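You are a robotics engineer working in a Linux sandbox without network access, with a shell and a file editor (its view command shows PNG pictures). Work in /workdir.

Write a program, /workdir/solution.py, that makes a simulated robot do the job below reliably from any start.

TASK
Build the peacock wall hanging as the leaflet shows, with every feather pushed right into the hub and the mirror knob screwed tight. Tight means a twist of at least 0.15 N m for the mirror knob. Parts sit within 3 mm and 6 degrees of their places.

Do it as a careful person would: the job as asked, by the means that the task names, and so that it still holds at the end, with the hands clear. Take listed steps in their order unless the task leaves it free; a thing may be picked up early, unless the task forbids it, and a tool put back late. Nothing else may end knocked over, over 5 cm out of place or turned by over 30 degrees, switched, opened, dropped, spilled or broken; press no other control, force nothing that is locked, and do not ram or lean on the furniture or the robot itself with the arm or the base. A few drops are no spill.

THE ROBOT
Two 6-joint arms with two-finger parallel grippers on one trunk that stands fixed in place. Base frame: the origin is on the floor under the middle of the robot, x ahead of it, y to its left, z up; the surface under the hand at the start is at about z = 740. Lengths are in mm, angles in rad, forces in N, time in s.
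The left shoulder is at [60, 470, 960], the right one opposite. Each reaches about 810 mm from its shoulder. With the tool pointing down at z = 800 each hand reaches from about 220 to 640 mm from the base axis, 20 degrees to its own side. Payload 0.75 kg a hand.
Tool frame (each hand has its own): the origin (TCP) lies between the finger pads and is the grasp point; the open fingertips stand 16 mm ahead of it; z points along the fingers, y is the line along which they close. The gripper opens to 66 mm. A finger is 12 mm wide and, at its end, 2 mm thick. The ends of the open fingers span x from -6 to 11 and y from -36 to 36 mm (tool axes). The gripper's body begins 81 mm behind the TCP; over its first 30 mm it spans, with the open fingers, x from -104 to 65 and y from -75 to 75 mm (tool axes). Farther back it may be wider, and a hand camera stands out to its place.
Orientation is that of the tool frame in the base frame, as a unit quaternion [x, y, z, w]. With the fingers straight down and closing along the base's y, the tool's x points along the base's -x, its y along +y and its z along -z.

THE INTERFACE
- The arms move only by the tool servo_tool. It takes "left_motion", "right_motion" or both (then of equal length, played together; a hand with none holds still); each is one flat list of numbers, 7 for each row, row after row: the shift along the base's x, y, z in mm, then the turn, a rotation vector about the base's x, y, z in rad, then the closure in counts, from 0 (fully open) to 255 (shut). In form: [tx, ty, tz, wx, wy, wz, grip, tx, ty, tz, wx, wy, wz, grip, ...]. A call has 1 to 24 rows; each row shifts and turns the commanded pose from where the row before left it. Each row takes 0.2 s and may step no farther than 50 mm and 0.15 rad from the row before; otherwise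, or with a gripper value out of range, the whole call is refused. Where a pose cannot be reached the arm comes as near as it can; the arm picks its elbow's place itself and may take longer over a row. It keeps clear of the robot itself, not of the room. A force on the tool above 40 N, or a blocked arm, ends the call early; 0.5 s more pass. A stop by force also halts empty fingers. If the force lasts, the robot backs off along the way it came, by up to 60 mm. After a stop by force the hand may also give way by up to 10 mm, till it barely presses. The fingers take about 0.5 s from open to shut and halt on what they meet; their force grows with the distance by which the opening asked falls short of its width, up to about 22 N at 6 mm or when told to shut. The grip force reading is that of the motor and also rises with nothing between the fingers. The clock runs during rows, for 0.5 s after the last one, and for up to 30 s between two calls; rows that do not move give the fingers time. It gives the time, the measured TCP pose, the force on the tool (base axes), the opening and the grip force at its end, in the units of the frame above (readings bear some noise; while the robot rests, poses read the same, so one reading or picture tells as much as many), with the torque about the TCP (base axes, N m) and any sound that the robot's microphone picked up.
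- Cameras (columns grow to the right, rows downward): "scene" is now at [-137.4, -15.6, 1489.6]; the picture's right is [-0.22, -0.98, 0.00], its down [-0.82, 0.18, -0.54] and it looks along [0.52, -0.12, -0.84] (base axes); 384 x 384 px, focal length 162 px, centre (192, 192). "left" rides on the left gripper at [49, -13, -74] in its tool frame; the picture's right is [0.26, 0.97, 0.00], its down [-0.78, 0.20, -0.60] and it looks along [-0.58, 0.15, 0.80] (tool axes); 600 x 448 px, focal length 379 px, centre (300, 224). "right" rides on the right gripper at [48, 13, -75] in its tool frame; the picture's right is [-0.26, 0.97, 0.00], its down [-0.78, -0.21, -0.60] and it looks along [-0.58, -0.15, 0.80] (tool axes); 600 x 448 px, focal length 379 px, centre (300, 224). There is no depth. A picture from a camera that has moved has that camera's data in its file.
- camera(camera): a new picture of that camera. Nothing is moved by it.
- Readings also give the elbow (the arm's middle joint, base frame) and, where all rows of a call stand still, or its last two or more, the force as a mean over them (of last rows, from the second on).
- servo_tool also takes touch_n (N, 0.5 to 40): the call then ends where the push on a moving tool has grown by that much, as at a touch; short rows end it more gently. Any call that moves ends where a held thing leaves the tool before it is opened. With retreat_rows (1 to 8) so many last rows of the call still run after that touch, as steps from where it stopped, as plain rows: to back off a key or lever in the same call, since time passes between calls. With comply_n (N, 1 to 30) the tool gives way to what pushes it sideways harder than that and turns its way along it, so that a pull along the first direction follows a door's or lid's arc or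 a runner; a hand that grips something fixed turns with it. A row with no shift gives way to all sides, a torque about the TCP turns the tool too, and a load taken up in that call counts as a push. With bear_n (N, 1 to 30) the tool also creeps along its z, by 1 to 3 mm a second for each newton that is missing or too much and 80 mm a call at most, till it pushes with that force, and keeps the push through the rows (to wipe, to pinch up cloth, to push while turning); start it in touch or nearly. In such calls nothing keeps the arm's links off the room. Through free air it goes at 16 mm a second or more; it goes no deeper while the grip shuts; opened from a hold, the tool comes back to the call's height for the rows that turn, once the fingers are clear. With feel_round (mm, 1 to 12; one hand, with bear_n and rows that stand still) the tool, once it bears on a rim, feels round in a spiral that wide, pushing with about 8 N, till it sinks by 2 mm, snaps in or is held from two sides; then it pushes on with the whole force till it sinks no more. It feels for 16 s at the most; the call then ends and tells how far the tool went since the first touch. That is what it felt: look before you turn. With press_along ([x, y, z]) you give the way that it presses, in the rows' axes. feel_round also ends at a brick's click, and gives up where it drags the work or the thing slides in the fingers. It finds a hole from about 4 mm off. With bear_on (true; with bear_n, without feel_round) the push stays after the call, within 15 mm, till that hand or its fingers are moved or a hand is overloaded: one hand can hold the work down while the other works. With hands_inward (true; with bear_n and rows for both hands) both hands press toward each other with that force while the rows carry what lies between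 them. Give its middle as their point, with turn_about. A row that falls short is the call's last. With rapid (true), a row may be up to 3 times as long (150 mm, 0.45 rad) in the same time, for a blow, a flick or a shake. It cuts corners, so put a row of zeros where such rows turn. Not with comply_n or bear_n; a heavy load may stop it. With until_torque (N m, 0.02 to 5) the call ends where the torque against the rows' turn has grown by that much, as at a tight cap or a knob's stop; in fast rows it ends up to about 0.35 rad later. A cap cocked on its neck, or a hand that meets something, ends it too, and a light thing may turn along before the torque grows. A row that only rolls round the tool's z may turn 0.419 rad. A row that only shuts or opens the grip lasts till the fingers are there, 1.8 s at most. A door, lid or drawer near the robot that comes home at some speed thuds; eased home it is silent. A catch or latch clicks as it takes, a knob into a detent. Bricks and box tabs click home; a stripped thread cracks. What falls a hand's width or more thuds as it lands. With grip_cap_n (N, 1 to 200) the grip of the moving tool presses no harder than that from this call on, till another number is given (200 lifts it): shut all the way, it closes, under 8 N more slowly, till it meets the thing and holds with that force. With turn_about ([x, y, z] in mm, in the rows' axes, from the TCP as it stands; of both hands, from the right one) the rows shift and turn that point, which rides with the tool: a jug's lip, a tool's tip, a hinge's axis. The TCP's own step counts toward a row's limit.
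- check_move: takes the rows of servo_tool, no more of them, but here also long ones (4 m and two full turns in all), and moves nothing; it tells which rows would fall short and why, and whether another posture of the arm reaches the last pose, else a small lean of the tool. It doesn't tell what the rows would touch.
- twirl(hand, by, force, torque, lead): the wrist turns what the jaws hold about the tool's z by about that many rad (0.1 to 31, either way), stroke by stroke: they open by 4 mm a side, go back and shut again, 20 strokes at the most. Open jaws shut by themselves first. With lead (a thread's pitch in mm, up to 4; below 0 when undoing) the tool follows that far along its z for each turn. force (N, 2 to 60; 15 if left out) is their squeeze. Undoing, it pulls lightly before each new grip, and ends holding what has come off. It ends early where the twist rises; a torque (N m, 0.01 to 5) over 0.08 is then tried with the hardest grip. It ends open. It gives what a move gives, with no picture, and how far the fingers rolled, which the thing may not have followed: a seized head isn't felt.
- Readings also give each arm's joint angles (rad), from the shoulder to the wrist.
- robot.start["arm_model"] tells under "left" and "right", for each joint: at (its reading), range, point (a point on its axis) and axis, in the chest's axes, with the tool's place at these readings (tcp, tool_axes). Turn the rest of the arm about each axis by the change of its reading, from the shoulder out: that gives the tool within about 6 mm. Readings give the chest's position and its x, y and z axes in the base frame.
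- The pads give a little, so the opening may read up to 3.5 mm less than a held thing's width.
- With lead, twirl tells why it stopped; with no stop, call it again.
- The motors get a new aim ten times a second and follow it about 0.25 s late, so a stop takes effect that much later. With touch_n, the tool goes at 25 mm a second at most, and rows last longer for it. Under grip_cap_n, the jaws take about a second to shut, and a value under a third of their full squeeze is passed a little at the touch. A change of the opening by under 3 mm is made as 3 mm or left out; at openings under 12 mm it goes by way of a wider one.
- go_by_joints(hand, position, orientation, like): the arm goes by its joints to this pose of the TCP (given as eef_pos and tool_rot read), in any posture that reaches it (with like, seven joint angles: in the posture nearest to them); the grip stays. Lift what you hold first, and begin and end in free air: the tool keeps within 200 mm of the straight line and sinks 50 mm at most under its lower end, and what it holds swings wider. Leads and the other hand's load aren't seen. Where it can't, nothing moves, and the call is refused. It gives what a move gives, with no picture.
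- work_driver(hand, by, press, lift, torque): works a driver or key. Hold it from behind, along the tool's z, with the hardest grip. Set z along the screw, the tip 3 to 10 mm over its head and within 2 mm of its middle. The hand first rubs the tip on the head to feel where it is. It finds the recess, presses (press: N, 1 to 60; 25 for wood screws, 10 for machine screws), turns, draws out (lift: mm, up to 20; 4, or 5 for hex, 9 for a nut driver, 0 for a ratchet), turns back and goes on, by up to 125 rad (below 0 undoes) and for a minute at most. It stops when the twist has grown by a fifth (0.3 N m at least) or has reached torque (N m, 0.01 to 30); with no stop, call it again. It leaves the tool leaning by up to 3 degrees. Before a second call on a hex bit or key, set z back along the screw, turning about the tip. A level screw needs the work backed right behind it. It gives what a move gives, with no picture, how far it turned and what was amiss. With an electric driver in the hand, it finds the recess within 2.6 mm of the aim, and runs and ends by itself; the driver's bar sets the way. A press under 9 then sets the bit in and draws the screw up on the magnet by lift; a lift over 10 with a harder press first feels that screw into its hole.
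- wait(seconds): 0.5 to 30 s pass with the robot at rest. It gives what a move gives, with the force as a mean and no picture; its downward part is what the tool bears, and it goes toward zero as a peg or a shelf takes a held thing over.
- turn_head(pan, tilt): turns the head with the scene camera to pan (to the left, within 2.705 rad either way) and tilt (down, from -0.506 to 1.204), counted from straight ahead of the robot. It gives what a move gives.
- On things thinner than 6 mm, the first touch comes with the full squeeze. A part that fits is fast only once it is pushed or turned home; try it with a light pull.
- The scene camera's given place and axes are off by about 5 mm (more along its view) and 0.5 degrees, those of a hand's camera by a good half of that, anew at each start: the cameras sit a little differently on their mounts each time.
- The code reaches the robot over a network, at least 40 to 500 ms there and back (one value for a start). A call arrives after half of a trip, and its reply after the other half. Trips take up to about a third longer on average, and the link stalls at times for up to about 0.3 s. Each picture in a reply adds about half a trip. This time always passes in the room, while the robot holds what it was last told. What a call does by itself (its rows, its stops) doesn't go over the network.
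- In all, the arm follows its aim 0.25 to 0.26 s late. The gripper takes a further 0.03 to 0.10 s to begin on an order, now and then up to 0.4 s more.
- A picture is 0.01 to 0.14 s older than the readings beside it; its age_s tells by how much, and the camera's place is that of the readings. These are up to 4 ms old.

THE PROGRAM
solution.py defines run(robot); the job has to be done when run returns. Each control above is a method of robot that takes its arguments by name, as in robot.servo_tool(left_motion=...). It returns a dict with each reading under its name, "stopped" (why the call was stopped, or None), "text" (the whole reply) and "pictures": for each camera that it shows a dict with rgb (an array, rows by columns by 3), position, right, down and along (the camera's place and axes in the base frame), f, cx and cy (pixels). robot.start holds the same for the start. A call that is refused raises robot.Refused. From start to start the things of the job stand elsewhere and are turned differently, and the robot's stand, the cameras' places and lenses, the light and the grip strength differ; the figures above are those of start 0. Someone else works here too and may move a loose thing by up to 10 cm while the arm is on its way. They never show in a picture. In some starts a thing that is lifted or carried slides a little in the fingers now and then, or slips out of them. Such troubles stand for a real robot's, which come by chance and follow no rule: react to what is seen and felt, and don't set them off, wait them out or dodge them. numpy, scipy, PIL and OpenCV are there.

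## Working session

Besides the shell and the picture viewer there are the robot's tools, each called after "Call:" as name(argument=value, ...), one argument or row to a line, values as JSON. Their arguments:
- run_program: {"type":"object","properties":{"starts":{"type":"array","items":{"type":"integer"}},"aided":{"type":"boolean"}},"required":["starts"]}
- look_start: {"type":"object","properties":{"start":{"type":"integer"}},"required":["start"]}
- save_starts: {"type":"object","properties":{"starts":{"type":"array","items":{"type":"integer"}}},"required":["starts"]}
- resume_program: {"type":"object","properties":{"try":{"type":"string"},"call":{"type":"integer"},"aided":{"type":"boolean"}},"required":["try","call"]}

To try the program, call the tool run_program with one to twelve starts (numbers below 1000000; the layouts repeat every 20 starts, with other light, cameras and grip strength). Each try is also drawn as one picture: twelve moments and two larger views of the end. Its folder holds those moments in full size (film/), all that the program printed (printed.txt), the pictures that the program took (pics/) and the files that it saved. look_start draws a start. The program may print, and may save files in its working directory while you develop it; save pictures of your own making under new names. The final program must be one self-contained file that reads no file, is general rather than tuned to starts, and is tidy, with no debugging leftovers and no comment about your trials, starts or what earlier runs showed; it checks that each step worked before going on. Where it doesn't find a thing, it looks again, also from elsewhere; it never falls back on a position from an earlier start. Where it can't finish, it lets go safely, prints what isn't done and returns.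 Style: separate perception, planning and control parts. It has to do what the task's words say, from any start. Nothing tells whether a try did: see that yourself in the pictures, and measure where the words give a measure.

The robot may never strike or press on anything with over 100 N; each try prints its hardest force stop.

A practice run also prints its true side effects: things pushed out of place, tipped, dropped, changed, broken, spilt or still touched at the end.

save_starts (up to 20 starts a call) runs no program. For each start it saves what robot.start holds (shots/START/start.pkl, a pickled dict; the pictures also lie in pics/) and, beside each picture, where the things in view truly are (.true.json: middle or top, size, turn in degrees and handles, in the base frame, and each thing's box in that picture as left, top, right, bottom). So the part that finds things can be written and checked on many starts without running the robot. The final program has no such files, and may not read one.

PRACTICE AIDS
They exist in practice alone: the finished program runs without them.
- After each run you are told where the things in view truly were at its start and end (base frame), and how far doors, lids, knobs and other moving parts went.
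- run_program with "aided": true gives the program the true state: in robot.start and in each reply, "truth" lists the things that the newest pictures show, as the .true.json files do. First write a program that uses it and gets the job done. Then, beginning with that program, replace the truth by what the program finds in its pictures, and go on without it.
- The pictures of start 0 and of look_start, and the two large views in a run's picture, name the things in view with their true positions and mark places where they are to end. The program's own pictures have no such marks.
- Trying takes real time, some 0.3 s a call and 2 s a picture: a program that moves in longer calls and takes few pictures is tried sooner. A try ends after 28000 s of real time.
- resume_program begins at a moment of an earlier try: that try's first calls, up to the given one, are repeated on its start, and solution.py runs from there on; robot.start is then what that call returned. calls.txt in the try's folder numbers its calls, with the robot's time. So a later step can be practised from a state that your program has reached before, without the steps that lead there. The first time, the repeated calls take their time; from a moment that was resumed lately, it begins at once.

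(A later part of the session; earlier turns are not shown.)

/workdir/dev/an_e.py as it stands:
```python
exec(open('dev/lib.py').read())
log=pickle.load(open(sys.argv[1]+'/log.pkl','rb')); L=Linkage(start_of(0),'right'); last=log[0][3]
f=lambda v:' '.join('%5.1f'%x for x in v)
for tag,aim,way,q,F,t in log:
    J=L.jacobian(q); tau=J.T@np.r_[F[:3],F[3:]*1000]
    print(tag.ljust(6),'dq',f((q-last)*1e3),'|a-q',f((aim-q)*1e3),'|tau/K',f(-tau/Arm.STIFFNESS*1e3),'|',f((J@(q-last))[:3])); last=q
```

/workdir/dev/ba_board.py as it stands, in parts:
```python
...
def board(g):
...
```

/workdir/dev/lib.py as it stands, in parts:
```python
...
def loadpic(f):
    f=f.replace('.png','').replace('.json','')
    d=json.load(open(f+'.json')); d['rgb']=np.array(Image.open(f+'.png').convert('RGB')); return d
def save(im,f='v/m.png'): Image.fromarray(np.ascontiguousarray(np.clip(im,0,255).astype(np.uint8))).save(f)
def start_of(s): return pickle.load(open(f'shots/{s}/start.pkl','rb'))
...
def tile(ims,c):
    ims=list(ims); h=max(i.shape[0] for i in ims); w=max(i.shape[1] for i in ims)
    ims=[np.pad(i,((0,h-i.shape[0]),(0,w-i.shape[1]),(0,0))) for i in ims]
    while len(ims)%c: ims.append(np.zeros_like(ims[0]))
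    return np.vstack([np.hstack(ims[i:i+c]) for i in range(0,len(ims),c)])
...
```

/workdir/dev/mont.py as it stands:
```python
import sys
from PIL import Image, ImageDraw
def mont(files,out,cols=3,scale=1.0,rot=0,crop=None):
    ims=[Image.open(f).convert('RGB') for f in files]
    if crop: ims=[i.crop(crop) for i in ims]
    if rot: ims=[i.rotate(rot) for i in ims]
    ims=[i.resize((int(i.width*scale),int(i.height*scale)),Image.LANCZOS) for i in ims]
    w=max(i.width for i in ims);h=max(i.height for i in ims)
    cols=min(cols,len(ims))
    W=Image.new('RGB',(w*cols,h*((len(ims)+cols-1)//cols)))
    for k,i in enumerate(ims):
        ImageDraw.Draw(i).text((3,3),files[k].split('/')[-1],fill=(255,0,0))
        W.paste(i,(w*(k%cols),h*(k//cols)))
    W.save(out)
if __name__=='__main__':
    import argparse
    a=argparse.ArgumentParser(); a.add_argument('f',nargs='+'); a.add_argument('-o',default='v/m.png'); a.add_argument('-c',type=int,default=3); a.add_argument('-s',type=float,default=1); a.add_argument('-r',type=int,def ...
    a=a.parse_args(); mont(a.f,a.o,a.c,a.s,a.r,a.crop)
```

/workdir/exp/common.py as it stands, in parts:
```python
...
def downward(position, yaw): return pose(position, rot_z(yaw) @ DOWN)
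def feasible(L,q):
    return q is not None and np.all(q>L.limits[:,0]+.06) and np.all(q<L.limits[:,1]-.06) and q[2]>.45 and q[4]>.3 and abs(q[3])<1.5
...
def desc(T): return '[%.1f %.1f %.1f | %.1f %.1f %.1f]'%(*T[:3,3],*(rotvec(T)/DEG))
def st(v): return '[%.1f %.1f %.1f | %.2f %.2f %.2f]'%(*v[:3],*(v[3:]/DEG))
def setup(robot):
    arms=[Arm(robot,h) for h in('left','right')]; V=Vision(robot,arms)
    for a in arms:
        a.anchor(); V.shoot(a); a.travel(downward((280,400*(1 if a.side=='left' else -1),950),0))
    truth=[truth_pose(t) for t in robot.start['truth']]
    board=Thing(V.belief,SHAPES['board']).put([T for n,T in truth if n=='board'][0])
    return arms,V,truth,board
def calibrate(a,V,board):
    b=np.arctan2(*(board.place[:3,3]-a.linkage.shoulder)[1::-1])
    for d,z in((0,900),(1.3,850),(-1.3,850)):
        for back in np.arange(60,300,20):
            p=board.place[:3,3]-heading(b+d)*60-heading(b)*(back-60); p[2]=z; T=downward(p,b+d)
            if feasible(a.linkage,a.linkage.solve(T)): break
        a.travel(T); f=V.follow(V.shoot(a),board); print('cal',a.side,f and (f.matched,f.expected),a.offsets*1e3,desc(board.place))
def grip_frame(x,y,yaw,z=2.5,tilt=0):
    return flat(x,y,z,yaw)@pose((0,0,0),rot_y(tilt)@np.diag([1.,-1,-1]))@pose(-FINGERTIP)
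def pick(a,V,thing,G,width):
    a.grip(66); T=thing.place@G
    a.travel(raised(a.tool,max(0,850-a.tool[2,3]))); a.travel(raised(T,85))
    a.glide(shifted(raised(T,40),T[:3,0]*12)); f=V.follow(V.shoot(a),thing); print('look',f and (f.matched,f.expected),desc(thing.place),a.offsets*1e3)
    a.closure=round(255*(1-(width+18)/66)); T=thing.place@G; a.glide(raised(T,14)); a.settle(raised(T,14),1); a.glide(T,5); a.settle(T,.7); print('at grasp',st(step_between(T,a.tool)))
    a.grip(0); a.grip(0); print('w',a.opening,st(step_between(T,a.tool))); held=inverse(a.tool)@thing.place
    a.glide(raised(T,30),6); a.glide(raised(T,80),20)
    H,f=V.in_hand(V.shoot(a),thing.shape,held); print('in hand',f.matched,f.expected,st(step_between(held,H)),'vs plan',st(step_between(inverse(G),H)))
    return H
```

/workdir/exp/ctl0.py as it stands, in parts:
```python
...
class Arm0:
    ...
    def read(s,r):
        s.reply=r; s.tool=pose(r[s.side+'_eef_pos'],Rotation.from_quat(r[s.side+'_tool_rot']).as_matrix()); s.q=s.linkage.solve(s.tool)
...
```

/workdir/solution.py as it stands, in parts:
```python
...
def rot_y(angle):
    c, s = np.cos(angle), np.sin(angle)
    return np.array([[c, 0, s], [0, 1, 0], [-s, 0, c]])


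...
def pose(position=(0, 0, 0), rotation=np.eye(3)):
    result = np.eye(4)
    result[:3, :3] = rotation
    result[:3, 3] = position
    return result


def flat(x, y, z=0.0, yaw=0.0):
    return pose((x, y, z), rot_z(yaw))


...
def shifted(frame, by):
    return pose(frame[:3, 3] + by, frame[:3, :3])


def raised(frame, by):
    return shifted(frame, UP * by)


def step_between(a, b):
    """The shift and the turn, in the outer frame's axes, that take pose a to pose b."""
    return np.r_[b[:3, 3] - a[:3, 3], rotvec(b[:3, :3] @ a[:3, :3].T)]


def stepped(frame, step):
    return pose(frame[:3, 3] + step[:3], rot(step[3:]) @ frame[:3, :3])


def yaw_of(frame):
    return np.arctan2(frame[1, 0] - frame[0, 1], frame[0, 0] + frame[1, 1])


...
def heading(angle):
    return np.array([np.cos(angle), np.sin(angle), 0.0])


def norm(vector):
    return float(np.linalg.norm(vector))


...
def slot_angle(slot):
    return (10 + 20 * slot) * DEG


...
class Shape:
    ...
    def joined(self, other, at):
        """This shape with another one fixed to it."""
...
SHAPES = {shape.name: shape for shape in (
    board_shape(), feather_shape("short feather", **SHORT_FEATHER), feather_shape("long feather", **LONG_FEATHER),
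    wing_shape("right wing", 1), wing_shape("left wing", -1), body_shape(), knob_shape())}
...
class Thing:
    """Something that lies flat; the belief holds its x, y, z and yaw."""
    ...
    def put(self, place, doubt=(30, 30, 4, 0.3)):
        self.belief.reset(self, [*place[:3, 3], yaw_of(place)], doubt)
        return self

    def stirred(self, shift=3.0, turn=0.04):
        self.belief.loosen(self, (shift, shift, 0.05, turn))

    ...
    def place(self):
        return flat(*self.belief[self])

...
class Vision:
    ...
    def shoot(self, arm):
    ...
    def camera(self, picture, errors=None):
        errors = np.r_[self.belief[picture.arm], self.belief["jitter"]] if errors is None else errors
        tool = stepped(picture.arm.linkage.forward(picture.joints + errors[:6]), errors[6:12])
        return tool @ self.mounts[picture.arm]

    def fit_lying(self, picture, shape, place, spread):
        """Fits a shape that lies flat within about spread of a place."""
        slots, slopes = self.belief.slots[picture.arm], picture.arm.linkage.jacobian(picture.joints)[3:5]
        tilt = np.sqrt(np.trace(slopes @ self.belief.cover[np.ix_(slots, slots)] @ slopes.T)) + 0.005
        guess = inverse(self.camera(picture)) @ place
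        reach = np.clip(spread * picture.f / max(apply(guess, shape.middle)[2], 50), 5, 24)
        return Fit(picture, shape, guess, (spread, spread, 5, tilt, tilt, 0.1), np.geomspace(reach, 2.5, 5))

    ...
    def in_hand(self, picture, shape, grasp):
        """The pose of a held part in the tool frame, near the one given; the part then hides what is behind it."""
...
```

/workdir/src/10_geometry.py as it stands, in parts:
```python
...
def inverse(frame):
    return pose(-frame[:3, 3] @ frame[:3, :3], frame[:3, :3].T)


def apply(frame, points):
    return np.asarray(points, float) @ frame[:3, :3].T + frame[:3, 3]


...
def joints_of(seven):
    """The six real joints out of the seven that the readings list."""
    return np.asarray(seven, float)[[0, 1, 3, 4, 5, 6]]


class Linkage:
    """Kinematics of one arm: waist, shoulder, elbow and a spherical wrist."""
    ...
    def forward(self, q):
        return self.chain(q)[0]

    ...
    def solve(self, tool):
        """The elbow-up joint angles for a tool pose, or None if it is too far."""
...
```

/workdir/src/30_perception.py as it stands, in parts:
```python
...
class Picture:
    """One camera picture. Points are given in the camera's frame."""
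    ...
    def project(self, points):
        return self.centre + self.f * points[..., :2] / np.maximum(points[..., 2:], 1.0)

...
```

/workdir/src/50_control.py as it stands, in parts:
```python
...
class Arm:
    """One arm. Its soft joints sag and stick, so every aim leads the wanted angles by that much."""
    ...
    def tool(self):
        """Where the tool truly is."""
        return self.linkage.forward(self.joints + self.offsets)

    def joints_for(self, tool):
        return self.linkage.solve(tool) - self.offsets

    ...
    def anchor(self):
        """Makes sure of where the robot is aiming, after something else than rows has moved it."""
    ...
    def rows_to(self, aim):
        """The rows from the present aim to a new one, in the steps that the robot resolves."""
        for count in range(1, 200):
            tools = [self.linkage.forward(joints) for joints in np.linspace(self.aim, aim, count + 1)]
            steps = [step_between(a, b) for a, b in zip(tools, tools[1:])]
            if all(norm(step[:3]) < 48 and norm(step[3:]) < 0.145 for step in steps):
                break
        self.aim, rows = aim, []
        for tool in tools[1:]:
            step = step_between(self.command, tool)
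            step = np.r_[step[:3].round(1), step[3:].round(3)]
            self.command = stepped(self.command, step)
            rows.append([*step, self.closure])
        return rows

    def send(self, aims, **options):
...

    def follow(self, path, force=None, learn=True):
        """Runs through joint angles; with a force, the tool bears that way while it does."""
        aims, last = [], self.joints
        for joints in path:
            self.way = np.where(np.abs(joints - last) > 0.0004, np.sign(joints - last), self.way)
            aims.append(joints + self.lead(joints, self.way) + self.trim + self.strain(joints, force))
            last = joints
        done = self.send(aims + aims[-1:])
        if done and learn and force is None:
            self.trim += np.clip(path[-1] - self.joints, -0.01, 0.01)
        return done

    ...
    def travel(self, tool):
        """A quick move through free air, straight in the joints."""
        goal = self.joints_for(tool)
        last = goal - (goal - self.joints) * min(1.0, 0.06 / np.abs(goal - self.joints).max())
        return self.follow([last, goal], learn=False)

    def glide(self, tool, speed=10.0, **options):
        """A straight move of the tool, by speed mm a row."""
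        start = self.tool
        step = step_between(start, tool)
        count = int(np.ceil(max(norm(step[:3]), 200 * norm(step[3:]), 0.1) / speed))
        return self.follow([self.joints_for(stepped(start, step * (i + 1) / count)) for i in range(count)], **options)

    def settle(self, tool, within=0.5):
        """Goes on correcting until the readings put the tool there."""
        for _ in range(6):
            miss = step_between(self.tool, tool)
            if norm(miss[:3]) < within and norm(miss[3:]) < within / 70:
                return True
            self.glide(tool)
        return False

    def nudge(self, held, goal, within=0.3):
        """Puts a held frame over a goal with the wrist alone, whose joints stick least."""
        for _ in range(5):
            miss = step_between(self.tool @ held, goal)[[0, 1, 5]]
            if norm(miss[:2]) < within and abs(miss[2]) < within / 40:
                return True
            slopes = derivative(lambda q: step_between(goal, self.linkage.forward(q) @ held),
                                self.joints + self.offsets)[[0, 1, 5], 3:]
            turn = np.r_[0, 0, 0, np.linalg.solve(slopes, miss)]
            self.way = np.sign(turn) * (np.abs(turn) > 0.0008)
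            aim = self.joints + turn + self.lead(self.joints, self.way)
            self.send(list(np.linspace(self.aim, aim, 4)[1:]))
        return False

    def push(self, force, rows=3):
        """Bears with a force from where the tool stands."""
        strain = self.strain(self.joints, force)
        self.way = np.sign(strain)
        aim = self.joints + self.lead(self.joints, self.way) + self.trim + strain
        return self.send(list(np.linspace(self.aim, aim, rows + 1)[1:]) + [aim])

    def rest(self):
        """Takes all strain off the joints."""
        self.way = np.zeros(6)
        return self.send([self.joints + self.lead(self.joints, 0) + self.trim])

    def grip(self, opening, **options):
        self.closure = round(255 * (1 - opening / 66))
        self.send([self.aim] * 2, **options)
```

```bash
cd /workdir && python3 dev/an_e.py runs/014_start0 | sed 's/|tau\/K[^|]*//' | head -32; python3 dev/mont.py $(ls runs/014_start0/pics/*.png | tail -3) -c 3 -s .75
```

```text
       dq   0.0   0.0   0.0   0.0   0.0   0.0 |a-q   3.2  -6.1 -19.5   2.5  -0.2   5.8 |   0.0   0.0   0.0
       dq   0.0   8.6   8.2  -1.3 -15.2   0.0 |a-q   4.0  -9.3  -4.7   1.2  -1.1   4.0 |  -0.0  -0.6  -6.9
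       dq -28.1 -37.4  29.5   3.5   9.0 -27.6 |a-q  -3.4 -37.3  -3.7   3.0   2.7  -1.2 |   8.5 -12.7  11.3
       dq  -0.1  -0.5   2.6   1.3   1.1   1.6 |a-q   0.1 -22.4 -13.0   3.3  -1.4   4.0 |  -0.7  -0.7  -0.4
       dq   0.1  -0.8   1.1   0.3  -1.7   0.0 |a-q  -0.1 -22.1 -11.5   3.3  -5.3  -0.2 |  -0.0   0.1   0.1
       dq  -0.2   0.5  -3.7   0.8   1.7  -0.4 |a-q   0.2 -23.4  -6.7  -0.6  -8.2   0.4 |   0.3   0.6   0.8
       dq  -0.2   7.8   8.8   0.9 -14.2   0.4 |a-q   0.2  -8.4  -5.0  -0.9  -2.3  -0.5 |  -0.4  -0.6  -6.6
       dq   3.5 -11.1 -11.7  -2.3  19.1   2.9 |a-q   7.3 -35.0 -21.3  -3.4   4.1   8.0 |  -0.8   1.5   9.1
       dq  -0.4  -2.4   6.4  11.1 -11.9  -0.7 |a-q   0.4 -20.5 -16.8   0.1   8.4  -5.6 |  -1.1   1.6  -0.4
       dq   0.4  -0.1   0.1  -0.6   5.9  -4.0 |a-q  -0.4 -22.8 -10.5  -3.4  -1.6  -2.4 |  -0.7  -1.0   0.1
       dq  -0.1  -0.1  -0.1  -3.3  -4.3   0.4 |a-q   0.1 -22.8 -10.3  -1.2  -1.4   5.8 |   1.1   0.4   0.0
       dq   0.0   0.4   4.1   1.9  -7.1   2.4 |a-q  -0.0 -23.3 -14.5   2.6   9.9   3.3 |  -0.2   0.3  -1.4
       dq   0.2  -0.6   2.9   0.4   4.4   0.0 |a-q  -0.2 -22.2 -13.4  -0.5  -0.8  -0.7 |  -1.0  -1.3  -0.5
       dq  -0.3   7.6  19.9   0.4 -14.8   1.0 |a-q   0.3  -8.1 -16.1  -0.3  -1.8  -1.2 |  -2.0  -3.5  -9.5
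       dq  33.2 -12.1 -18.7  -7.2  22.5  35.1 |a-q   7.3 -35.6 -20.1  -6.1   1.6   6.7 | -12.7   9.8  11.5
       dq   0.2   0.3  -1.2   9.4  -8.0  -7.0 |a-q  -0.2 -23.1  -9.3  -0.9   3.4  -0.6 |  -0.6   2.6   0.2
       dq  -0.4  -0.8   1.9  -5.2   1.7  -0.8 |a-q   0.4 -22.0 -12.3  -1.7   7.2   8.6 |   0.6  -1.3  -0.1
       dq   0.2  -0.1  -0.4  -1.0   5.4   6.2 |a-q  -0.2 -22.8 -10.0   5.8  -0.5   1.6 |  -0.4  -0.9   0.2
       dq   0.3  -0.1  -0.0  -0.6  -1.7   0.5 |a-q  -0.3 -22.7 -10.4   5.9  -2.1  -6.5 |   0.2   0.3   0.0
       dq   0.0  -0.1  -0.1  -0.0   0.2   0.0 |a-q   0.0 -22.7 -10.3   5.1  -0.3  -6.0 |   0.0   0.0   0.1
       dq   0.1   5.4   9.4   3.8 -18.5   0.0 |a-q  -0.1  -6.0  -5.4  -1.1   1.9  -4.1 |  -0.5   0.6  -5.5
       dq  -5.8  18.0 -31.8  -9.9  20.3  -1.1 |a-q  -4.6  -9.8 -17.4  -2.6   2.2  -8.4 |   5.9   0.5  -0.5
       dq  -1.5   8.8  10.6  -2.4 -19.1  -0.4 |a-q  -2.5  -9.4  -7.1  -0.3   2.8  -3.6 |   0.9  -1.1  -7.7
       dq -15.4 -50.5  59.1   3.6 -10.0 -17.2 |a-q  -4.5 -35.5  -7.0   1.6   1.2  -7.7 |   0.8 -12.6   9.5
       dq  -0.4  -0.1   1.6  -3.0  -8.0  -2.4 |a-q   0.4 -22.4 -11.9  -2.2   3.6  -4.3 |   1.2   0.5  -0.5
       dq   0.2   0.1  -0.1  -1.1  -2.7   0.4 |a-q  -0.2 -22.6 -10.2   5.3   8.0  -5.5 |   0.4   0.4  -0.0
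       dq   0.1  -0.1   0.2   0.0  -0.1   0.1 |a-q  -0.1 -22.4 -10.5   4.7   8.2  -5.1 |  -0.1  -0.0   0.0
       dq   0.0  -0.2   0.9   0.0  -0.2   0.0 |a-q  -0.0 -22.3 -11.3   4.5   8.2  -5.0 |  -0.1  -0.2  -0.1
       dq   0.1  -0.1   0.2   0.0  -0.1   0.1 |a-q  -0.1 -22.4 -10.5   4.4   7.0  -5.0 |  -0.1  -0.0   0.0
       dq  -0.3   9.8   7.1   3.4 -19.6   0.0 |a-q   0.3  -9.9  -3.6  -0.7   3.1  -4.0 |  -0.1   0.7  -7.0
```

View /workdir/v/m.png

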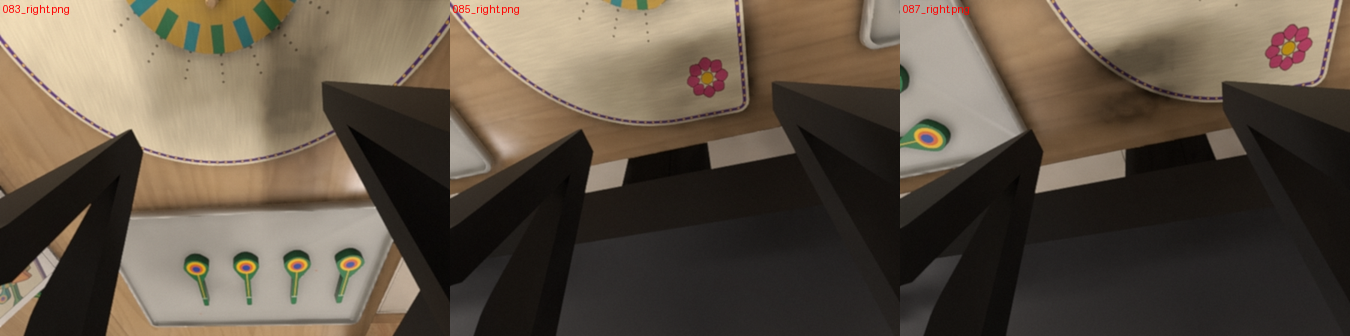

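```bash
cd /workdir && sed -i 's/step\[3:\].round(3)/step[3:].round(4)/' src/50_control.py && cat > exp/g.py <<'E'
def run(robot):
    a=Arm(robot,'right'); a.anchor(); log=[]
    T0=downward((330,-20,900),.8); a.travel(T0); a.glide(T0); a.rest()
    def rec(tag): log.append((tag,a.aim.copy(),a.way.copy(),a.joints.copy(),np.zeros(6),0))
    rec('start')
    for j,d,n in((4,.002,12),(4,-.002,12),(3,.002,10),(5,.002,10),(0,.002,10)):
        for i in range(n):
            a.send([a.aim+np.eye(6)[j]*d]*2); rec('j%d'%(j+1))
    pickle.dump(log,open('log.pkl','wb'))
E
cat src/*.py exp/common.py exp/g.py > solution.py
```

```text
(no output)
```

Call:
run_program(
  starts=[0],
  aided=true,
)

```text
start 0: the program ran to its end; ended at 62 s after 58 calls; force stops 0; side effects: none; picture: runs/015_start0/film.png
truly, at the start (base frame, mm): peacock board middle [408.0, -76.0, 766.0], turned 9.0 degrees; long feather middle [252.0, 247.0, 750.0], turned -91.0 degrees; short feather middle [286.0, -267.0, 750.0], turned 167.0 degrees; long feather middle [310.0, 247.0, 750.0], turned -91.0 degrees; short feather middle [300.0, -322.0, 750.0], turned 0.0 degrees; long feather middle [368.0, 246.0, 750.0], turned -91.0 degrees; short feather middle [300.0, -378.0, 750.0], turned 0.0 degrees; long feather middle [426.0, 245.0, 750.0], turned -91.0 degrees; short feather middle [300.0, -434.0, 750.0], turned 0.0 degrees; long feather middle [645.0, 282.0, 745.0], turned -51.0 degrees; peacock wing middle [411.0, -301.0, 750.0], turned -90.0 degrees; peacock wing middle [499.0, -303.0, 750.0], turned -90.0 degrees; peacock body middle [477.0, -417.0, 750.0], turned -90.0 degrees; mirror knob middle [374.0, -416.0, 752.0], turned -90.0 degrees; long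 feather tray middle [368.0, 246.0, 746.0], turned -91.0 degrees; peacock piece tray middle [400.0, -350.0, 746.0], turned -90.0 degrees
truly, at the end (base frame, mm): peacock board middle [408.0, -76.0, 766.0], turned 9.0 degrees; long feather middle [252.0, 247.0, 750.0], turned -91.0 degrees; long feather middle [310.0, 247.0, 750.0], turned -91.0 degrees; long feather middle [368.0, 246.0, 750.0], turned -91.0 degrees; short feather middle [300.0, -378.0, 750.0], turned 0.0 degrees; long feather middle [426.0, 245.0, 750.0], turned -91.0 degrees; short feather middle [300.0, -434.0, 750.0], turned 0.0 degrees; long feather middle [645.0, 282.0, 745.0], turned -51.0 degrees; peacock wing middle [411.0, -301.0, 750.0], turned -90.0 degrees; peacock wing middle [499.0, -303.0, 750.0], turned -90.0 degrees; peacock body middle [477.0, -417.0, 750.0], turned -90.0 degrees; long feather tray middle [368.0, 246.0, 746.0], turned -91.0 degrees; peacock leaflet middle [691.0, 2.0, 873.0], turned -90.0 degrees; peacock piece tray middle [400.0, -350.0, 746.0], turned -90.0 degrees
```

```bash
cd /workdir && python3 dev/an_e.py runs/015_start0 | sed 's/|tau\/K.*//'
```

```text
start  dq   0.0   0.0   0.0   0.0   0.0   0.0 |a-q   0.3 -26.4  -6.0   0.2  -4.1  -0.2 
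j5     dq   0.0  -0.0  -0.1   0.0   0.1  -0.0 |a-q   0.3 -26.4  -5.9   0.2  -2.2  -0.2 
j5     dq  -0.0  -0.2   0.2  -0.0   0.0  -0.0 |a-q   0.3 -26.2  -6.1   0.2  -0.2  -0.1 
j5     dq   0.1  -0.1   0.2   0.0  -0.1   0.1 |a-q   0.2 -26.0  -6.3   0.2   1.9  -0.2 
j5     dq   0.1  -0.2   0.0   0.2   7.3   0.1 |a-q   0.1 -25.9  -6.3   0.1  -3.4  -0.2 
j5     dq   0.0   0.0   0.0   0.0   0.0   0.0 |a-q   0.1 -25.9  -6.3   0.1  -1.4  -0.2 
j5     dq  -0.1   0.2   1.1   0.2   4.7  -0.1 |a-q   0.2 -26.1  -7.4  -0.1  -4.2  -0.1 
j5     dq  -0.1  -2.2   1.9   0.2  -2.1  -0.1 |a-q   0.3 -23.9  -9.4  -0.3  -0.0  -0.0 
j5     dq   0.0  -0.0  -0.1  -0.0   0.1   0.0 |a-q   0.3 -23.9  -9.3  -0.3   1.8  -0.0 
j5     dq   0.0   1.0  -0.6  -0.2   2.0   0.1 |a-q   0.3 -24.9  -8.7  -0.1   1.8  -0.1 
j5     dq  -0.3  -1.0   2.2   0.4   4.5  -0.4 |a-q   0.5 -23.9 -10.8  -0.5  -0.7   0.3 
j5     dq  -0.1   0.1  -0.3  -0.0   0.2  -0.1 |a-q   0.6 -23.9 -10.6  -0.5   1.1   0.4 
j5     dq   0.0  -0.0  -0.1  -0.0   0.1   0.0 |a-q   0.6 -23.9 -10.5  -0.5   2.9   0.4 
j5     dq   0.0  -0.0  -0.1  -0.0   0.1   0.0 |a-q   0.6 -23.9 -10.4  -0.5   0.8   0.4 
j5     dq   0.0  -0.0  -0.1  -0.0   0.1   0.0 |a-q   0.6 -23.8 -10.3  -0.5  -1.3   0.4 
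j5     dq   0.0  -0.0  -0.1  -0.0   1.1   0.0 |a-q   0.6 -23.8 -10.2  -0.5  -4.5   0.4 
j5     dq   0.0   0.1  -1.4   0.0   0.3   0.0 |a-q   0.6 -23.9  -8.8  -0.5  -6.7   0.3 
j5     dq  -0.0   0.2  -0.6  -0.0   0.4  -0.0 |a-q   0.6 -24.1  -8.2  -0.5  -9.1   0.3 
j5     dq   0.4  -0.6   0.6  -0.5 -11.8   0.5 |a-q   0.2 -23.6  -8.8   0.1   0.7  -0.2 
j5     dq  -0.1   0.2  -0.2  -0.2   2.9  -0.0 |a-q   0.3 -23.8  -8.6   0.3  -4.1  -0.1 
j5     dq  -0.3  -0.3   0.4   1.0  -3.7  -0.5 |a-q   0.6 -23.5  -9.0  -0.8  -2.5   0.4 
j5     dq   0.4  -0.1   0.0  -0.8   1.7   0.5 |a-q   0.3 -23.4  -9.1   0.1  -6.1  -0.1 
j5     dq  -0.0   0.2  -0.6  -0.0   0.4  -0.0 |a-q   0.3 -23.6  -8.5   0.1  -8.5  -0.1 
j5     dq  -0.2  -0.6  -1.1   0.1  -9.4  -0.2 |a-q   0.5 -23.1  -7.4  -0.0  -1.1   0.2 
j5     dq   0.0   0.2   0.7   0.0  -0.9   0.0 |a-q   0.5 -23.3  -8.1  -0.0  -2.3   0.1 
j4     dq   0.0  -0.3   0.5   0.0   0.8   0.0 |a-q   0.4 -23.0  -8.6   2.0  -3.0   0.1 
j4     dq   0.0  -0.0  -0.1   0.0   0.1  -0.0 |a-q   0.4 -22.9  -8.5   4.0  -3.2   0.1 
j4     dq   0.1   0.0  -0.2   0.0   0.2   0.1 |a-q   0.3 -23.0  -8.3   6.0  -3.4  -0.1 
j4     dq  -0.1   0.2  -0.5   9.0  -2.4  -0.1 |a-q   0.4 -23.2  -7.8  -1.0  -0.9   0.0 
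j4     dq  -0.2  -0.1   0.1   0.6   1.7  -0.3 |a-q   0.6 -23.1  -7.9   0.4  -2.7   0.3 
j4     dq   0.0   0.1  -1.5  -0.0   0.4   0.1 |a-q   0.6 -23.2  -6.4   2.4  -3.1   0.3 
j4     dq   0.2  -0.4   0.7  -0.6  -1.1   0.3 |a-q   0.4 -22.8  -7.1   5.0  -2.0  -0.0 
j4     dq   0.1  -0.1   1.2   0.0  -0.1   0.1 |a-q   0.3 -22.7  -8.3   7.0  -1.9  -0.1 
j4     dq   0.3  -1.0   1.5   8.9  -3.0  -0.1 |a-q  -0.0 -21.7  -9.7   0.1   1.1   0.0 
j4     dq   0.0   0.0   0.0   0.0   0.0   0.0 |a-q  -0.0 -21.7  -9.7   2.1   1.1   0.0 
j6     dq  -0.6   0.5   1.0   1.4  -1.8   0.0 |a-q   0.6 -22.2 -10.7   0.7   2.9   2.0 
j6     dq   0.0  -0.2   0.6   0.0  -0.4   0.0 |a-q   0.6 -22.0 -11.3   0.7   3.2   4.0 
j6     dq   0.0  -0.3   0.5   0.0  -0.2   1.0 |a-q   0.5 -21.7 -11.8   0.7   3.5   4.9 
j6     dq   0.0   0.0   0.0   0.0   0.0   0.0 |a-q   0.5 -21.7 -11.8   0.7   3.5   6.9 
j6     dq   0.4   0.6  -1.4  -1.1   4.3   1.5 |a-q   0.2 -22.3 -10.4   1.7  -0.9   7.4 
j6     dq   0.0   0.1  -0.4  -0.0   0.3   0.1 |a-q   0.1 -22.4 -10.0   1.7  -1.1   9.4 
j6     dq  -0.1  -1.2   1.9   0.2  -2.1  -0.2 |a-q   0.2 -21.3 -11.9   1.5   1.0  11.5 
j6     dq  -0.0   0.2  -0.6  -0.0   0.4  -0.0 |a-q   0.2 -21.5 -11.3   1.5   0.7  13.5 
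j6     dq  -0.1   0.7  -1.4   0.4   3.8  13.6 |a-q   0.3 -22.2  -9.9   1.1  -3.2   2.0 
j6     dq   0.3  -0.4   0.6  -0.4  -3.5   0.4 |a-q   0.0 -21.8 -10.5   1.5   0.3   3.6 
j1     dq   0.2  -0.5  -0.5  -0.0  -0.6   0.2 |a-q   1.8 -21.4 -10.1   1.5   0.9   3.4 
j1     dq  -0.3  -0.3   0.6   0.8  -0.8  -0.4 |a-q   4.0 -21.0 -10.6   0.7   1.7   3.8 
j1     dq   1.0  -0.2   0.3   0.0  -0.1  -0.8 |a-q   5.0 -20.9 -10.9   0.7   1.9   4.6 
j1     dq   1.5   0.2  -0.7  -0.0   0.5   0.5 |a-q   5.5 -21.1 -10.2   0.7   1.4   4.1 
j1     dq   0.7  -0.2   0.3  -0.0  -0.0   1.7 |a-q   6.8 -20.8 -10.5   0.7   1.4   2.4 
j1     dq   4.5  -0.1  -0.0  -0.2   2.0   0.2 |a-q   4.3 -20.7 -10.5   0.9  -0.6   2.2 
j1     dq   0.0   0.1  -0.4  -0.0   0.3   0.1 |a-q   6.3 -20.9 -10.1   0.9  -0.8   2.1 
j1     dq   4.0  -0.8   1.7   0.2  -2.3   0.6 |a-q   4.3 -20.1 -11.7   0.7   1.4   1.5 
j1     dq   2.0   0.7  -0.9  -0.0  -0.3   0.1 |a-q   4.3 -20.7 -10.9   0.7   1.7   1.4 
j1     dq   1.2   0.0  -0.4  -0.0   0.3   1.7 |a-q   5.1 -20.7 -10.5   0.7   1.4  -0.3 
```

```bash
cd /workdir && cat > dev/edge_t.py <<'E'
exec(open('dev/lib.py').read())
S=start_of(0); L=Linkage(S,'right'); p0=Picture(S['pictures']['right']); M=inverse(L.forward(joints_of(S['right_joint angles'])))@p0.read_pose
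d=np.array([-18,3,-6,-40,-18,-4])*1e-3
def cam(f):
    p=Picture(loadpic(f)); q=L.solve(p.read_pose@inverse(M)); return p,L.forward(q+d)@M
def bp(p,C,uv,z):
    r=C[:3,:3]@np.r_[(np.array(uv)-p.centre)/p.f,1]; return C[:3,3]+r*(z-C[2,3])/r[2]
p,C=cam('runs/014_start0/pics/085_right'); print(C[:3,3])
for name,uv in(('table',((640-450)/.75,152/.75)),('table',((750-450)/.75,134/.75)),('stand',((640-450)/.75,185/.75)),('stand2',((640-450)/.75,236/.75))): print(name,[bp(p,C,uv,z)[0].round() for z in(700,740,780,820)])
p,C=cam('runs/012_start0/pics/097_right'); print(C[:3,3])
for name,uv in(('table',(170/.9,(655-403)/.9)),('table',(450/.9,(468-403)/.9)),('stand',(240/.9,(650-403)/.9)),('stand2',(250/.9,(687-403)/.9))): print(name,[bp(p,C,uv,z)[0].round() for z in(700,740,780,820)])
# table edge in all scene pictures
ims=[]
for s in (0,3,6,12,13,17):
    S=start_of(s); p=Picture(S['pictures']['scene']); g=np.stack(np.meshgrid(np.arange(700,-700,-3.5),np.arange(900,0,-3.5)),-1)[...,::-1]
    at=np.float32(p.project(apply(inverse(p.read_pose),np.dstack([g,np.full(g.shape[:2],740)]))))-.5
    im=cv2.remap(p.rgb,at[...,0],at[...,1],cv2.INTER_CUBIC).clip(0,255).astype(np.uint8)
    for x in(200,600): im[int((900-x)/3.5),::4]=(255,0,0)
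    ims.append(im)
save(tile(ims,3))
E
python3 dev/edge_t.py
```

```text
[ 360.22 -116.6   979.26]
table [np.float64(184.0), np.float64(209.0), np.float64(234.0), np.float64(260.0)]
table [np.float64(173.0), np.float64(200.0), np.float64(227.0), np.float64(253.0)]
stand [np.float64(134.0), np.float64(167.0), np.float64(199.0), np.float64(231.0)]
stand2 [np.float64(35.0), np.float64(82.0), np.float64(128.0), np.float64(175.0)]
[ 337.32 -211.66 1025.09]
table [np.float64(199.0), np.float64(216.0), np.float64(233.0), np.float64(250.0)]
table [np.float64(158.0), np.float64(180.0), np.float64(202.0), np.float64(224.0)]
stand [np.float64(139.0), np.float64(163.0), np.float64(188.0), np.float64(212.0)]
stand2 [np.float64(78.0), np.float64(110.0), np.float64(142.0), np.float64(174.0)]
```

View /workdir/v/m.png

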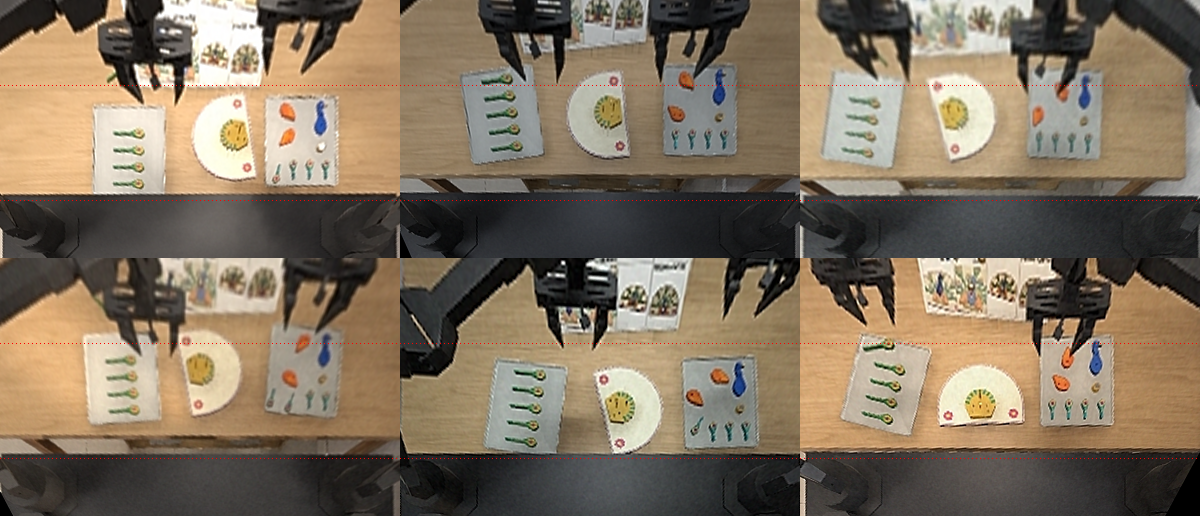

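```bash
cd /workdir && python3 - <<'E'
s=open('src/50_control.py').read()
i=s.index('    def nudge('); j=s.index('    def push(self')
s=s[:i]+s[j:]
i=s.index('    def glide('); j=s.index('    def settle(')
s=s[:i]+'''    def glide(self, *tools, speed=10.0, **options):
        """Straight moves of the tool from pose to pose, by speed mm a row."""
        path = []
        for start, end in zip((self.tool, *tools), tools):
            step = step_between(start, end)
            count = int(np.ceil(max(norm(step[:3]), 200 * norm(step[3:]), 0.1) / speed))
            path += [self.joints_for(stepped(start, step * (i + 1) / count)) for i in range(count)]
        return self.follow(path, **options)

'''+s[j:]
s=s.replace("self.trim += np.clip(path[-1] - self.joints, -0.01, 0.01)","self.trim += 0.25 * np.clip(path[-1] - self.joints, -0.006, 0.006)")
s=s.replace("force=None, learn=True","force=None, learn=False")
open('src/50_control.py','w').write(s)
s=open('exp/common.py').read()
i=s.index('def pick(')
s=s[:i]+'''def pick(a,V,thing,G,width):
    a.closure=0; T=thing.place@G
    a.travel(raised(a.tool,max(0,850-a.tool[2,3]))); a.travel(raised(T,85))
    a.glide(shifted(raised(T,40),T[:3,0]*12),learn=True); f=V.follow(V.shoot(a),thing)
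    a.closure=round(255*(1-min(66,width+18)/66)); T=thing.place@G; a.glide(raised(T,16),speed=6,learn=True); a.glide(T,speed=3); e=step_between(T,a.tool)
    a.grip(0); a.grip(0); held=inverse(a.tool)@thing.place
    a.glide(raised(T,30),raised(T,80),speed=10)
    H,g=V.in_hand(V.shoot(a),thing.shape,held); print('pick',f and (f.matched,f.expected),st(e),a.opening,'in hand',g.matched,g.expected,st(step_between(held,H)))
    return H
def sound(a):
    return [l for l in a.reply['text'].split('\\n') if any(w in l for w in('sound','click','thud','heard','microphone'))]
'''
open('exp/common.py','w').write(s)
E
cat > exp/h.py <<'E'
def run(robot):
    (L,R),V,truth,board=setup(robot); calibrate(R,V,board); sh=SHAPES['short feather']; G=grip_frame(52,0,0)
    Ts=[T for n,T in truth if n=='short feather' and feasible(R.linkage,R.linkage.solve(T@G))]
    ks=[k for k in(7,5,3,1) if all(feasible(R.linkage,R.linkage.solve(board.place@flat(0,0,0,slot_angle(k))@pose((r,0,z))@G)) for r,z in((62,80),(30,0),(62,0)))]
    for T,k in list(zip(Ts,ks))[:2]:
        fe=Thing(V.belief,sh).put(T); H=pick(R,V,fe,G,24)
        def goal(r,z,pitch=0): return board.place@flat(0,0,0,slot_angle(k))@pose((r,0,z),rot_y(-pitch))@inverse(H)
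        def state(tag):
            rel=inverse(board.place@flat(0,0,0,slot_angle(k)))@R.tool@H; print(tag,desc(rel),*sound(R))
        def seen(tag):
            nonlocal H
            b=board.place; board.stirred(); p=V.shoot(R); H,f=V.in_hand(p,sh,H); g=V.follow(p,board); state(tag+' board %s'%((inverse(flat(0,0,0,slot_angle(k)))@inverse(b)@board.place@flat(0,0,0,slot_angle(k)))[:2,3]))
        R.travel(raised(goal(64,0),80)); R.glide(goal(64,35),learn=True); p=V.shoot(R); H,f=V.in_hand(p,sh,H); V.follow(p,board)
        P=.05; R.glide(goal(64,8,P),speed=5,learn=True); seen('hover k%d'%k)
        R.glide(goal(57,-1,P),goal(44,-1,P),speed=2); state('entered'); seen('')
        e=-heading(yaw_of(board.place)+slot_angle(k))
        R.glide(goal(36,0,.01),speed=2); seen('36')
        for F in(2,3,4,5,6,8,10):
            R.glide(goal(31,0,0),speed=1.5,force=e*F); seen('push %d'%F)
            if (inverse(board.place@flat(0,0,0,slot_angle(k)))@R.tool@H)[0,3]<32.6 and F>3: break
        R.rest(); R.grip(40); R.glide(raised(R.tool,50)); R.grip(66); board.stirred(); p=V.shoot(R); V.follow(p,board)
        f=V.fit_lying(p,sh,board.place@flat(0,0,0,slot_angle(k))@pose((36,0,0)),6); print('end',f.matched,desc(inverse(board.place@flat(0,0,0,slot_angle(k)))@V.camera(p)@f.frame))
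        board.shape=board.shape.joined(sh,flat(0,0,0,slot_angle(k))@pose((32,0,0)))
E
cat src/*.py exp/common.py exp/h.py > solution.py
```

```text
(no output)
```

Call:
run_program(
  starts=[13,9],
  aided=true,
)

```text
start 13: the program ran to its end; ended at 109 s after 73 calls; force stops 0; side effects: none; picture: runs/016_start13/film.png
truly, at the start (base frame, mm): peacock board middle [379.0, -107.0, 766.0], turned -166.0 degrees; long feather middle [259.0, 271.0, 750.0], turned -98.0 degrees; short feather middle [312.0, -330.0, 750.0], turned 151.0 degrees; long feather middle [317.0, 264.0, 750.0], turned -98.0 degrees; short feather middle [292.0, -383.0, 750.0], turned 2.0 degrees; long feather middle [374.0, 256.0, 750.0], turned -98.0 degrees; short feather middle [294.0, -439.0, 750.0], turned 2.0 degrees; long feather middle [432.0, 248.0, 750.0], turned -98.0 degrees; short feather middle [296.0, -495.0, 750.0], turned 2.0 degrees; long feather middle [489.0, 241.0, 750.0], turned -98.0 degrees; peacock wing middle [407.0, -320.0, 750.0], turned 2.0 degrees; peacock wing middle [480.0, -405.0, 750.0], turned -74.0 degrees; peacock body middle [472.0, -472.0, 750.0], turned -88.0 degrees; mirror knob middle [369.0, -475.0, 752.0], turned -88.0 degrees; peacock piece tray middle [393.0, -408.0, 746.0], turned -88.0 degrees; long feather tray middle [374.0, 256.0, 746.0], turned -98.0 degrees
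truly, at the end (base frame, mm): peacock board middle [363.0, -98.0, 766.0], turned -164.0 degrees; long feather middle [259.0, 271.0, 750.0], turned -98.0 degrees; short feather middle [413.0, -71.0, 755.0], turned -14.0 degrees; long feather middle [317.0, 264.0, 750.0], turned -98.0 degrees; short feather middle [389.0, -107.0, 755.0], turned -54.0 degrees; long feather middle [374.0, 256.0, 750.0], turned -98.0 degrees; short feather middle [294.0, -439.0, 750.0], turned 2.0 degrees; long feather middle [432.0, 248.0, 750.0], turned -98.0 degrees; short feather middle [296.0, -495.0, 750.0], turned 2.0 degrees; long feather middle [489.0, 241.0, 750.0], turned -98.0 degrees; peacock wing middle [407.0, -320.0, 750.0], turned 2.0 degrees; peacock wing middle [480.0, -405.0, 750.0], turned -74.0 degrees; peacock body middle [472.0, -472.0, 750.0], turned -88.0 degrees; long feather tray middle [374.0, 256.0, 746.0], turned -98.0 degrees; peacock piece tray middle [393.0, -408.0, 746.0], turned -88.0 degrees; peacock leaflet middle [739.0, -51.0, 873.0], turned -88.0 degrees
cal right (272, 343) [  0.51   1.01   1.76 -31.82  22.75  -1.07] [367.8 -67.3 749.8 | -0.0 -0.0 -167.8]
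cal right (270, 292) [  1.72   0.44   3.66 -26.8   20.12 -13.14] [366.3 -65.7 749.3 | -0.0 -0.0 -167.2]
cal right (226, 309) [  1.23  -2.58   4.78 -27.6   25.63 -21.99] [365.4 -67.2 750.2 | -0.0 -0.0 -166.7]
pick (114, 122) [-0.8 -1.1 -0.6 | -0.38 0.27 0.05] 22.7 in hand 97 110 [-0.2 0.9 -0.1 | -0.33 0.02 -0.97]
hover k7 board [-0.56  0.94] [65.3 -0.4 8.2 | 0.1 -2.6 0.1]
entered [48.1 -0.5 -0.7 | 0.4 -3.1 -0.6]
 board [ 0.13 -0.38] [47.8 -0.5 1.0 | 0.2 -1.3 0.1]
36 board [-0.2  -0.19] [35.6 1.1 1.0 | -0.1 -0.2 -1.8]
push 2 board [-1.19 -0.11] [31.7 1.1 0.8 | 1.0 0.2 -0.2]
push 3 board [-2.83 -0.71] [31.5 0.7 0.8 | -1.1 0.7 -0.4]
push 4 board [-4.39 -0.8 ] [31.3 1.2 0.5 | 0.3 0.6 -0.9]
end 93 [31.9 0.7 -0.1 | 0.0 0.0 -0.4]
pick (111, 115) [-0.2 -0.1 0.1 | 0.19 0.23 -0.13] 22.7 in hand 97 108 [0.3 0.2 0.6 | -0.21 0.50 -0.21]
hover k5 board [-0.22  0.22] [64.3 -1.3 6.4 | -0.4 -3.0 0.2]
entered [45.9 0.3 -1.3 | -0.0 -3.1 0.1]
 board [0.69 0.16] [45.1 -0.3 0.4 | 0.1 -1.5 0.8]
36 board [-0.68 -0.42] [36.8 -0.6 0.8 | -0.1 -0.3 0.1]
push 2 board [-0.44  0.09] [32.1 0.9 1.0 | -0.3 0.7 -1.0]
push 3 board [0.1  0.48] [32.0 0.9 0.8 | -0.6 0.5 -0.8]
push 4 board [-9.04 -0.61] [32.0 1.0 1.1 | 0.3 0.1 -0.8]
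end 98 [31.7 0.7 -0.2 | 0.0 -0.0 -0.2]

start 9: the program ran to its end; ended at 91 s after 72 calls; force stops 0; side effects: none; picture: runs/016_start9/film.png
truly, at the start (base frame, mm): peacock board middle [397.0, -26.0, 766.0], turned 168.0 degrees; long feather middle [276.0, 405.0, 750.0], turned -98.0 degrees; short feather middle [291.0, -228.0, 750.0], turned 169.0 degrees; long feather middle [334.0, 398.0, 750.0], turned -98.0 degrees; short feather middle [282.0, -275.0, 750.0], turned 0.0 degrees; long feather middle [391.0, 390.0, 750.0], turned -98.0 degrees; short feather middle [282.0, -331.0, 750.0], turned 0.0 degrees; long feather middle [449.0, 382.0, 750.0], turned -98.0 degrees; short feather middle [283.0, -387.0, 750.0], turned 0.0 degrees; long feather middle [634.0, 363.0, 745.0], turned -101.0 degrees; peacock wing middle [407.0, -301.0, 750.0], turned 90.0 degrees; peacock wing middle [473.0, -227.0, 750.0], turned 83.0 degrees; peacock body middle [459.0, -369.0, 750.0], turned -90.0 degrees; mirror knob middle [357.0, -368.0, 752.0], turned -90.0 degrees; long feather tray middle [391.0, 390.0, 746.0], turned -98.0 degrees; peacock piece tray middle [382.0, -302.0, 746.0], turned -90.0 degrees
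truly, at the end (base frame, mm): peacock board middle [397.0, 4.0, 766.0], turned 168.0 degrees; long feather middle [276.0, 405.0, 750.0], turned -98.0 degrees; short feather middle [417.0, -15.0, 755.0], turned -79.0 degrees; long feather middle [334.0, 398.0, 750.0], turned -98.0 degrees; short feather middle [374.0, -7.0, 755.0], turned -119.0 degrees; long feather middle [391.0, 390.0, 750.0], turned -98.0 degrees; short feather middle [282.0, -331.0, 750.0], turned 0.0 degrees; long feather middle [449.0, 382.0, 750.0], turned -98.0 degrees; short feather middle [283.0, -387.0, 750.0], turned 0.0 degrees; long feather middle [634.0, 363.0, 745.0], turned -101.0 degrees; peacock wing middle [407.0, -301.0, 750.0], turned 90.0 degrees; peacock wing middle [473.0, -227.0, 750.0], turned 83.0 degrees; peacock body middle [459.0, -369.0, 750.0], turned -90.0 degrees; long feather tray middle [391.0, 390.0, 746.0], turned -98.0 degrees; peacock piece tray middle [382.0, -302.0, 746.0], turned -90.0 degrees; peacock leaflet middle [682.0, 36.0, 873.0], turned -90.0 degrees
cal right (303, 345) [  1.89   3.94   3.49 -52.9    3.85  -1.08] [412.2 11.3 750.7 | 0.0 0.0 167.5]
cal right (295, 328) [  1.62   1.13   6.68 -53.52   4.3   -3.99] [411.4 10.6 751.0 | 0.0 0.0 167.6]
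cal right (283, 353) [  1.97   5.39   2.38 -54.94   3.92   4.79] [412.5 11.5 750.9 | 0.0 0.0 167.2]
pick (114, 122) [-0.3 -0.1 -0.6 | -0.05 0.04 0.29] 22.6 in hand 101 105 [0.5 -0.1 0.7 | 0.28 0.62 -0.84]
hover k5 board [-0.24 -0.17] [64.8 2.2 7.0 | 0.0 -2.8 -0.1]
entered [48.5 1.5 -2.1 | -0.1 -3.2 -0.3]
 board [-0.43 -0.09] [48.7 0.6 0.0 | -0.3 -0.9 0.4]
36 board [-0.17  0.11] [38.1 0.2 0.5 | 0.1 -0.2 0.4]
push 2 board [-2.14 -0.03] [31.8 -0.1 0.9 | 0.1 0.2 0.2]
push 3 board [-5.33 -0.81] [32.0 0.9 1.2 | -0.2 0.2 -1.0]
push 4 board [-10.34  -3.86] [31.7 -0.2 0.9 | 0.2 -0.4 1.7]
end 103 [31.5 0.1 -0.7 | 0.0 -0.0 2.1]
pick (108, 114) [0.4 -0.7 -0.1 | -0.03 -0.04 -0.13] 22.7 in hand 96 104 [-0.9 0.3 -0.2 | 0.04 -0.19 0.65]
hover k3 board [ 0.62 -0.63] [63.1 0.3 7.9 | 0.4 -2.9 0.0]
entered [44.3 0.2 -1.1 | 0.0 -2.9 0.0]
 board [-0.04  0.06] [44.4 -0.0 -0.6 | 0.2 -2.5 0.2]
36 board [-0.06  0.38] [34.3 -0.1 -0.4 | -0.2 -0.5 0.1]
push 2 board [-2.5  0.3] [30.9 0.6 0.4 | -0.7 0.2 -0.2]
push 3 board [-3.44  0.06] [30.8 0.5 0.4 | -0.4 -0.5 0.6]
push 4 board [-7.35  0.  ] [30.4 0.4 0.4 | -0.2 -0.3 0.9]
end 102 [31.5 0.0 -0.6 | 0.0 -0.0 1.7]
```

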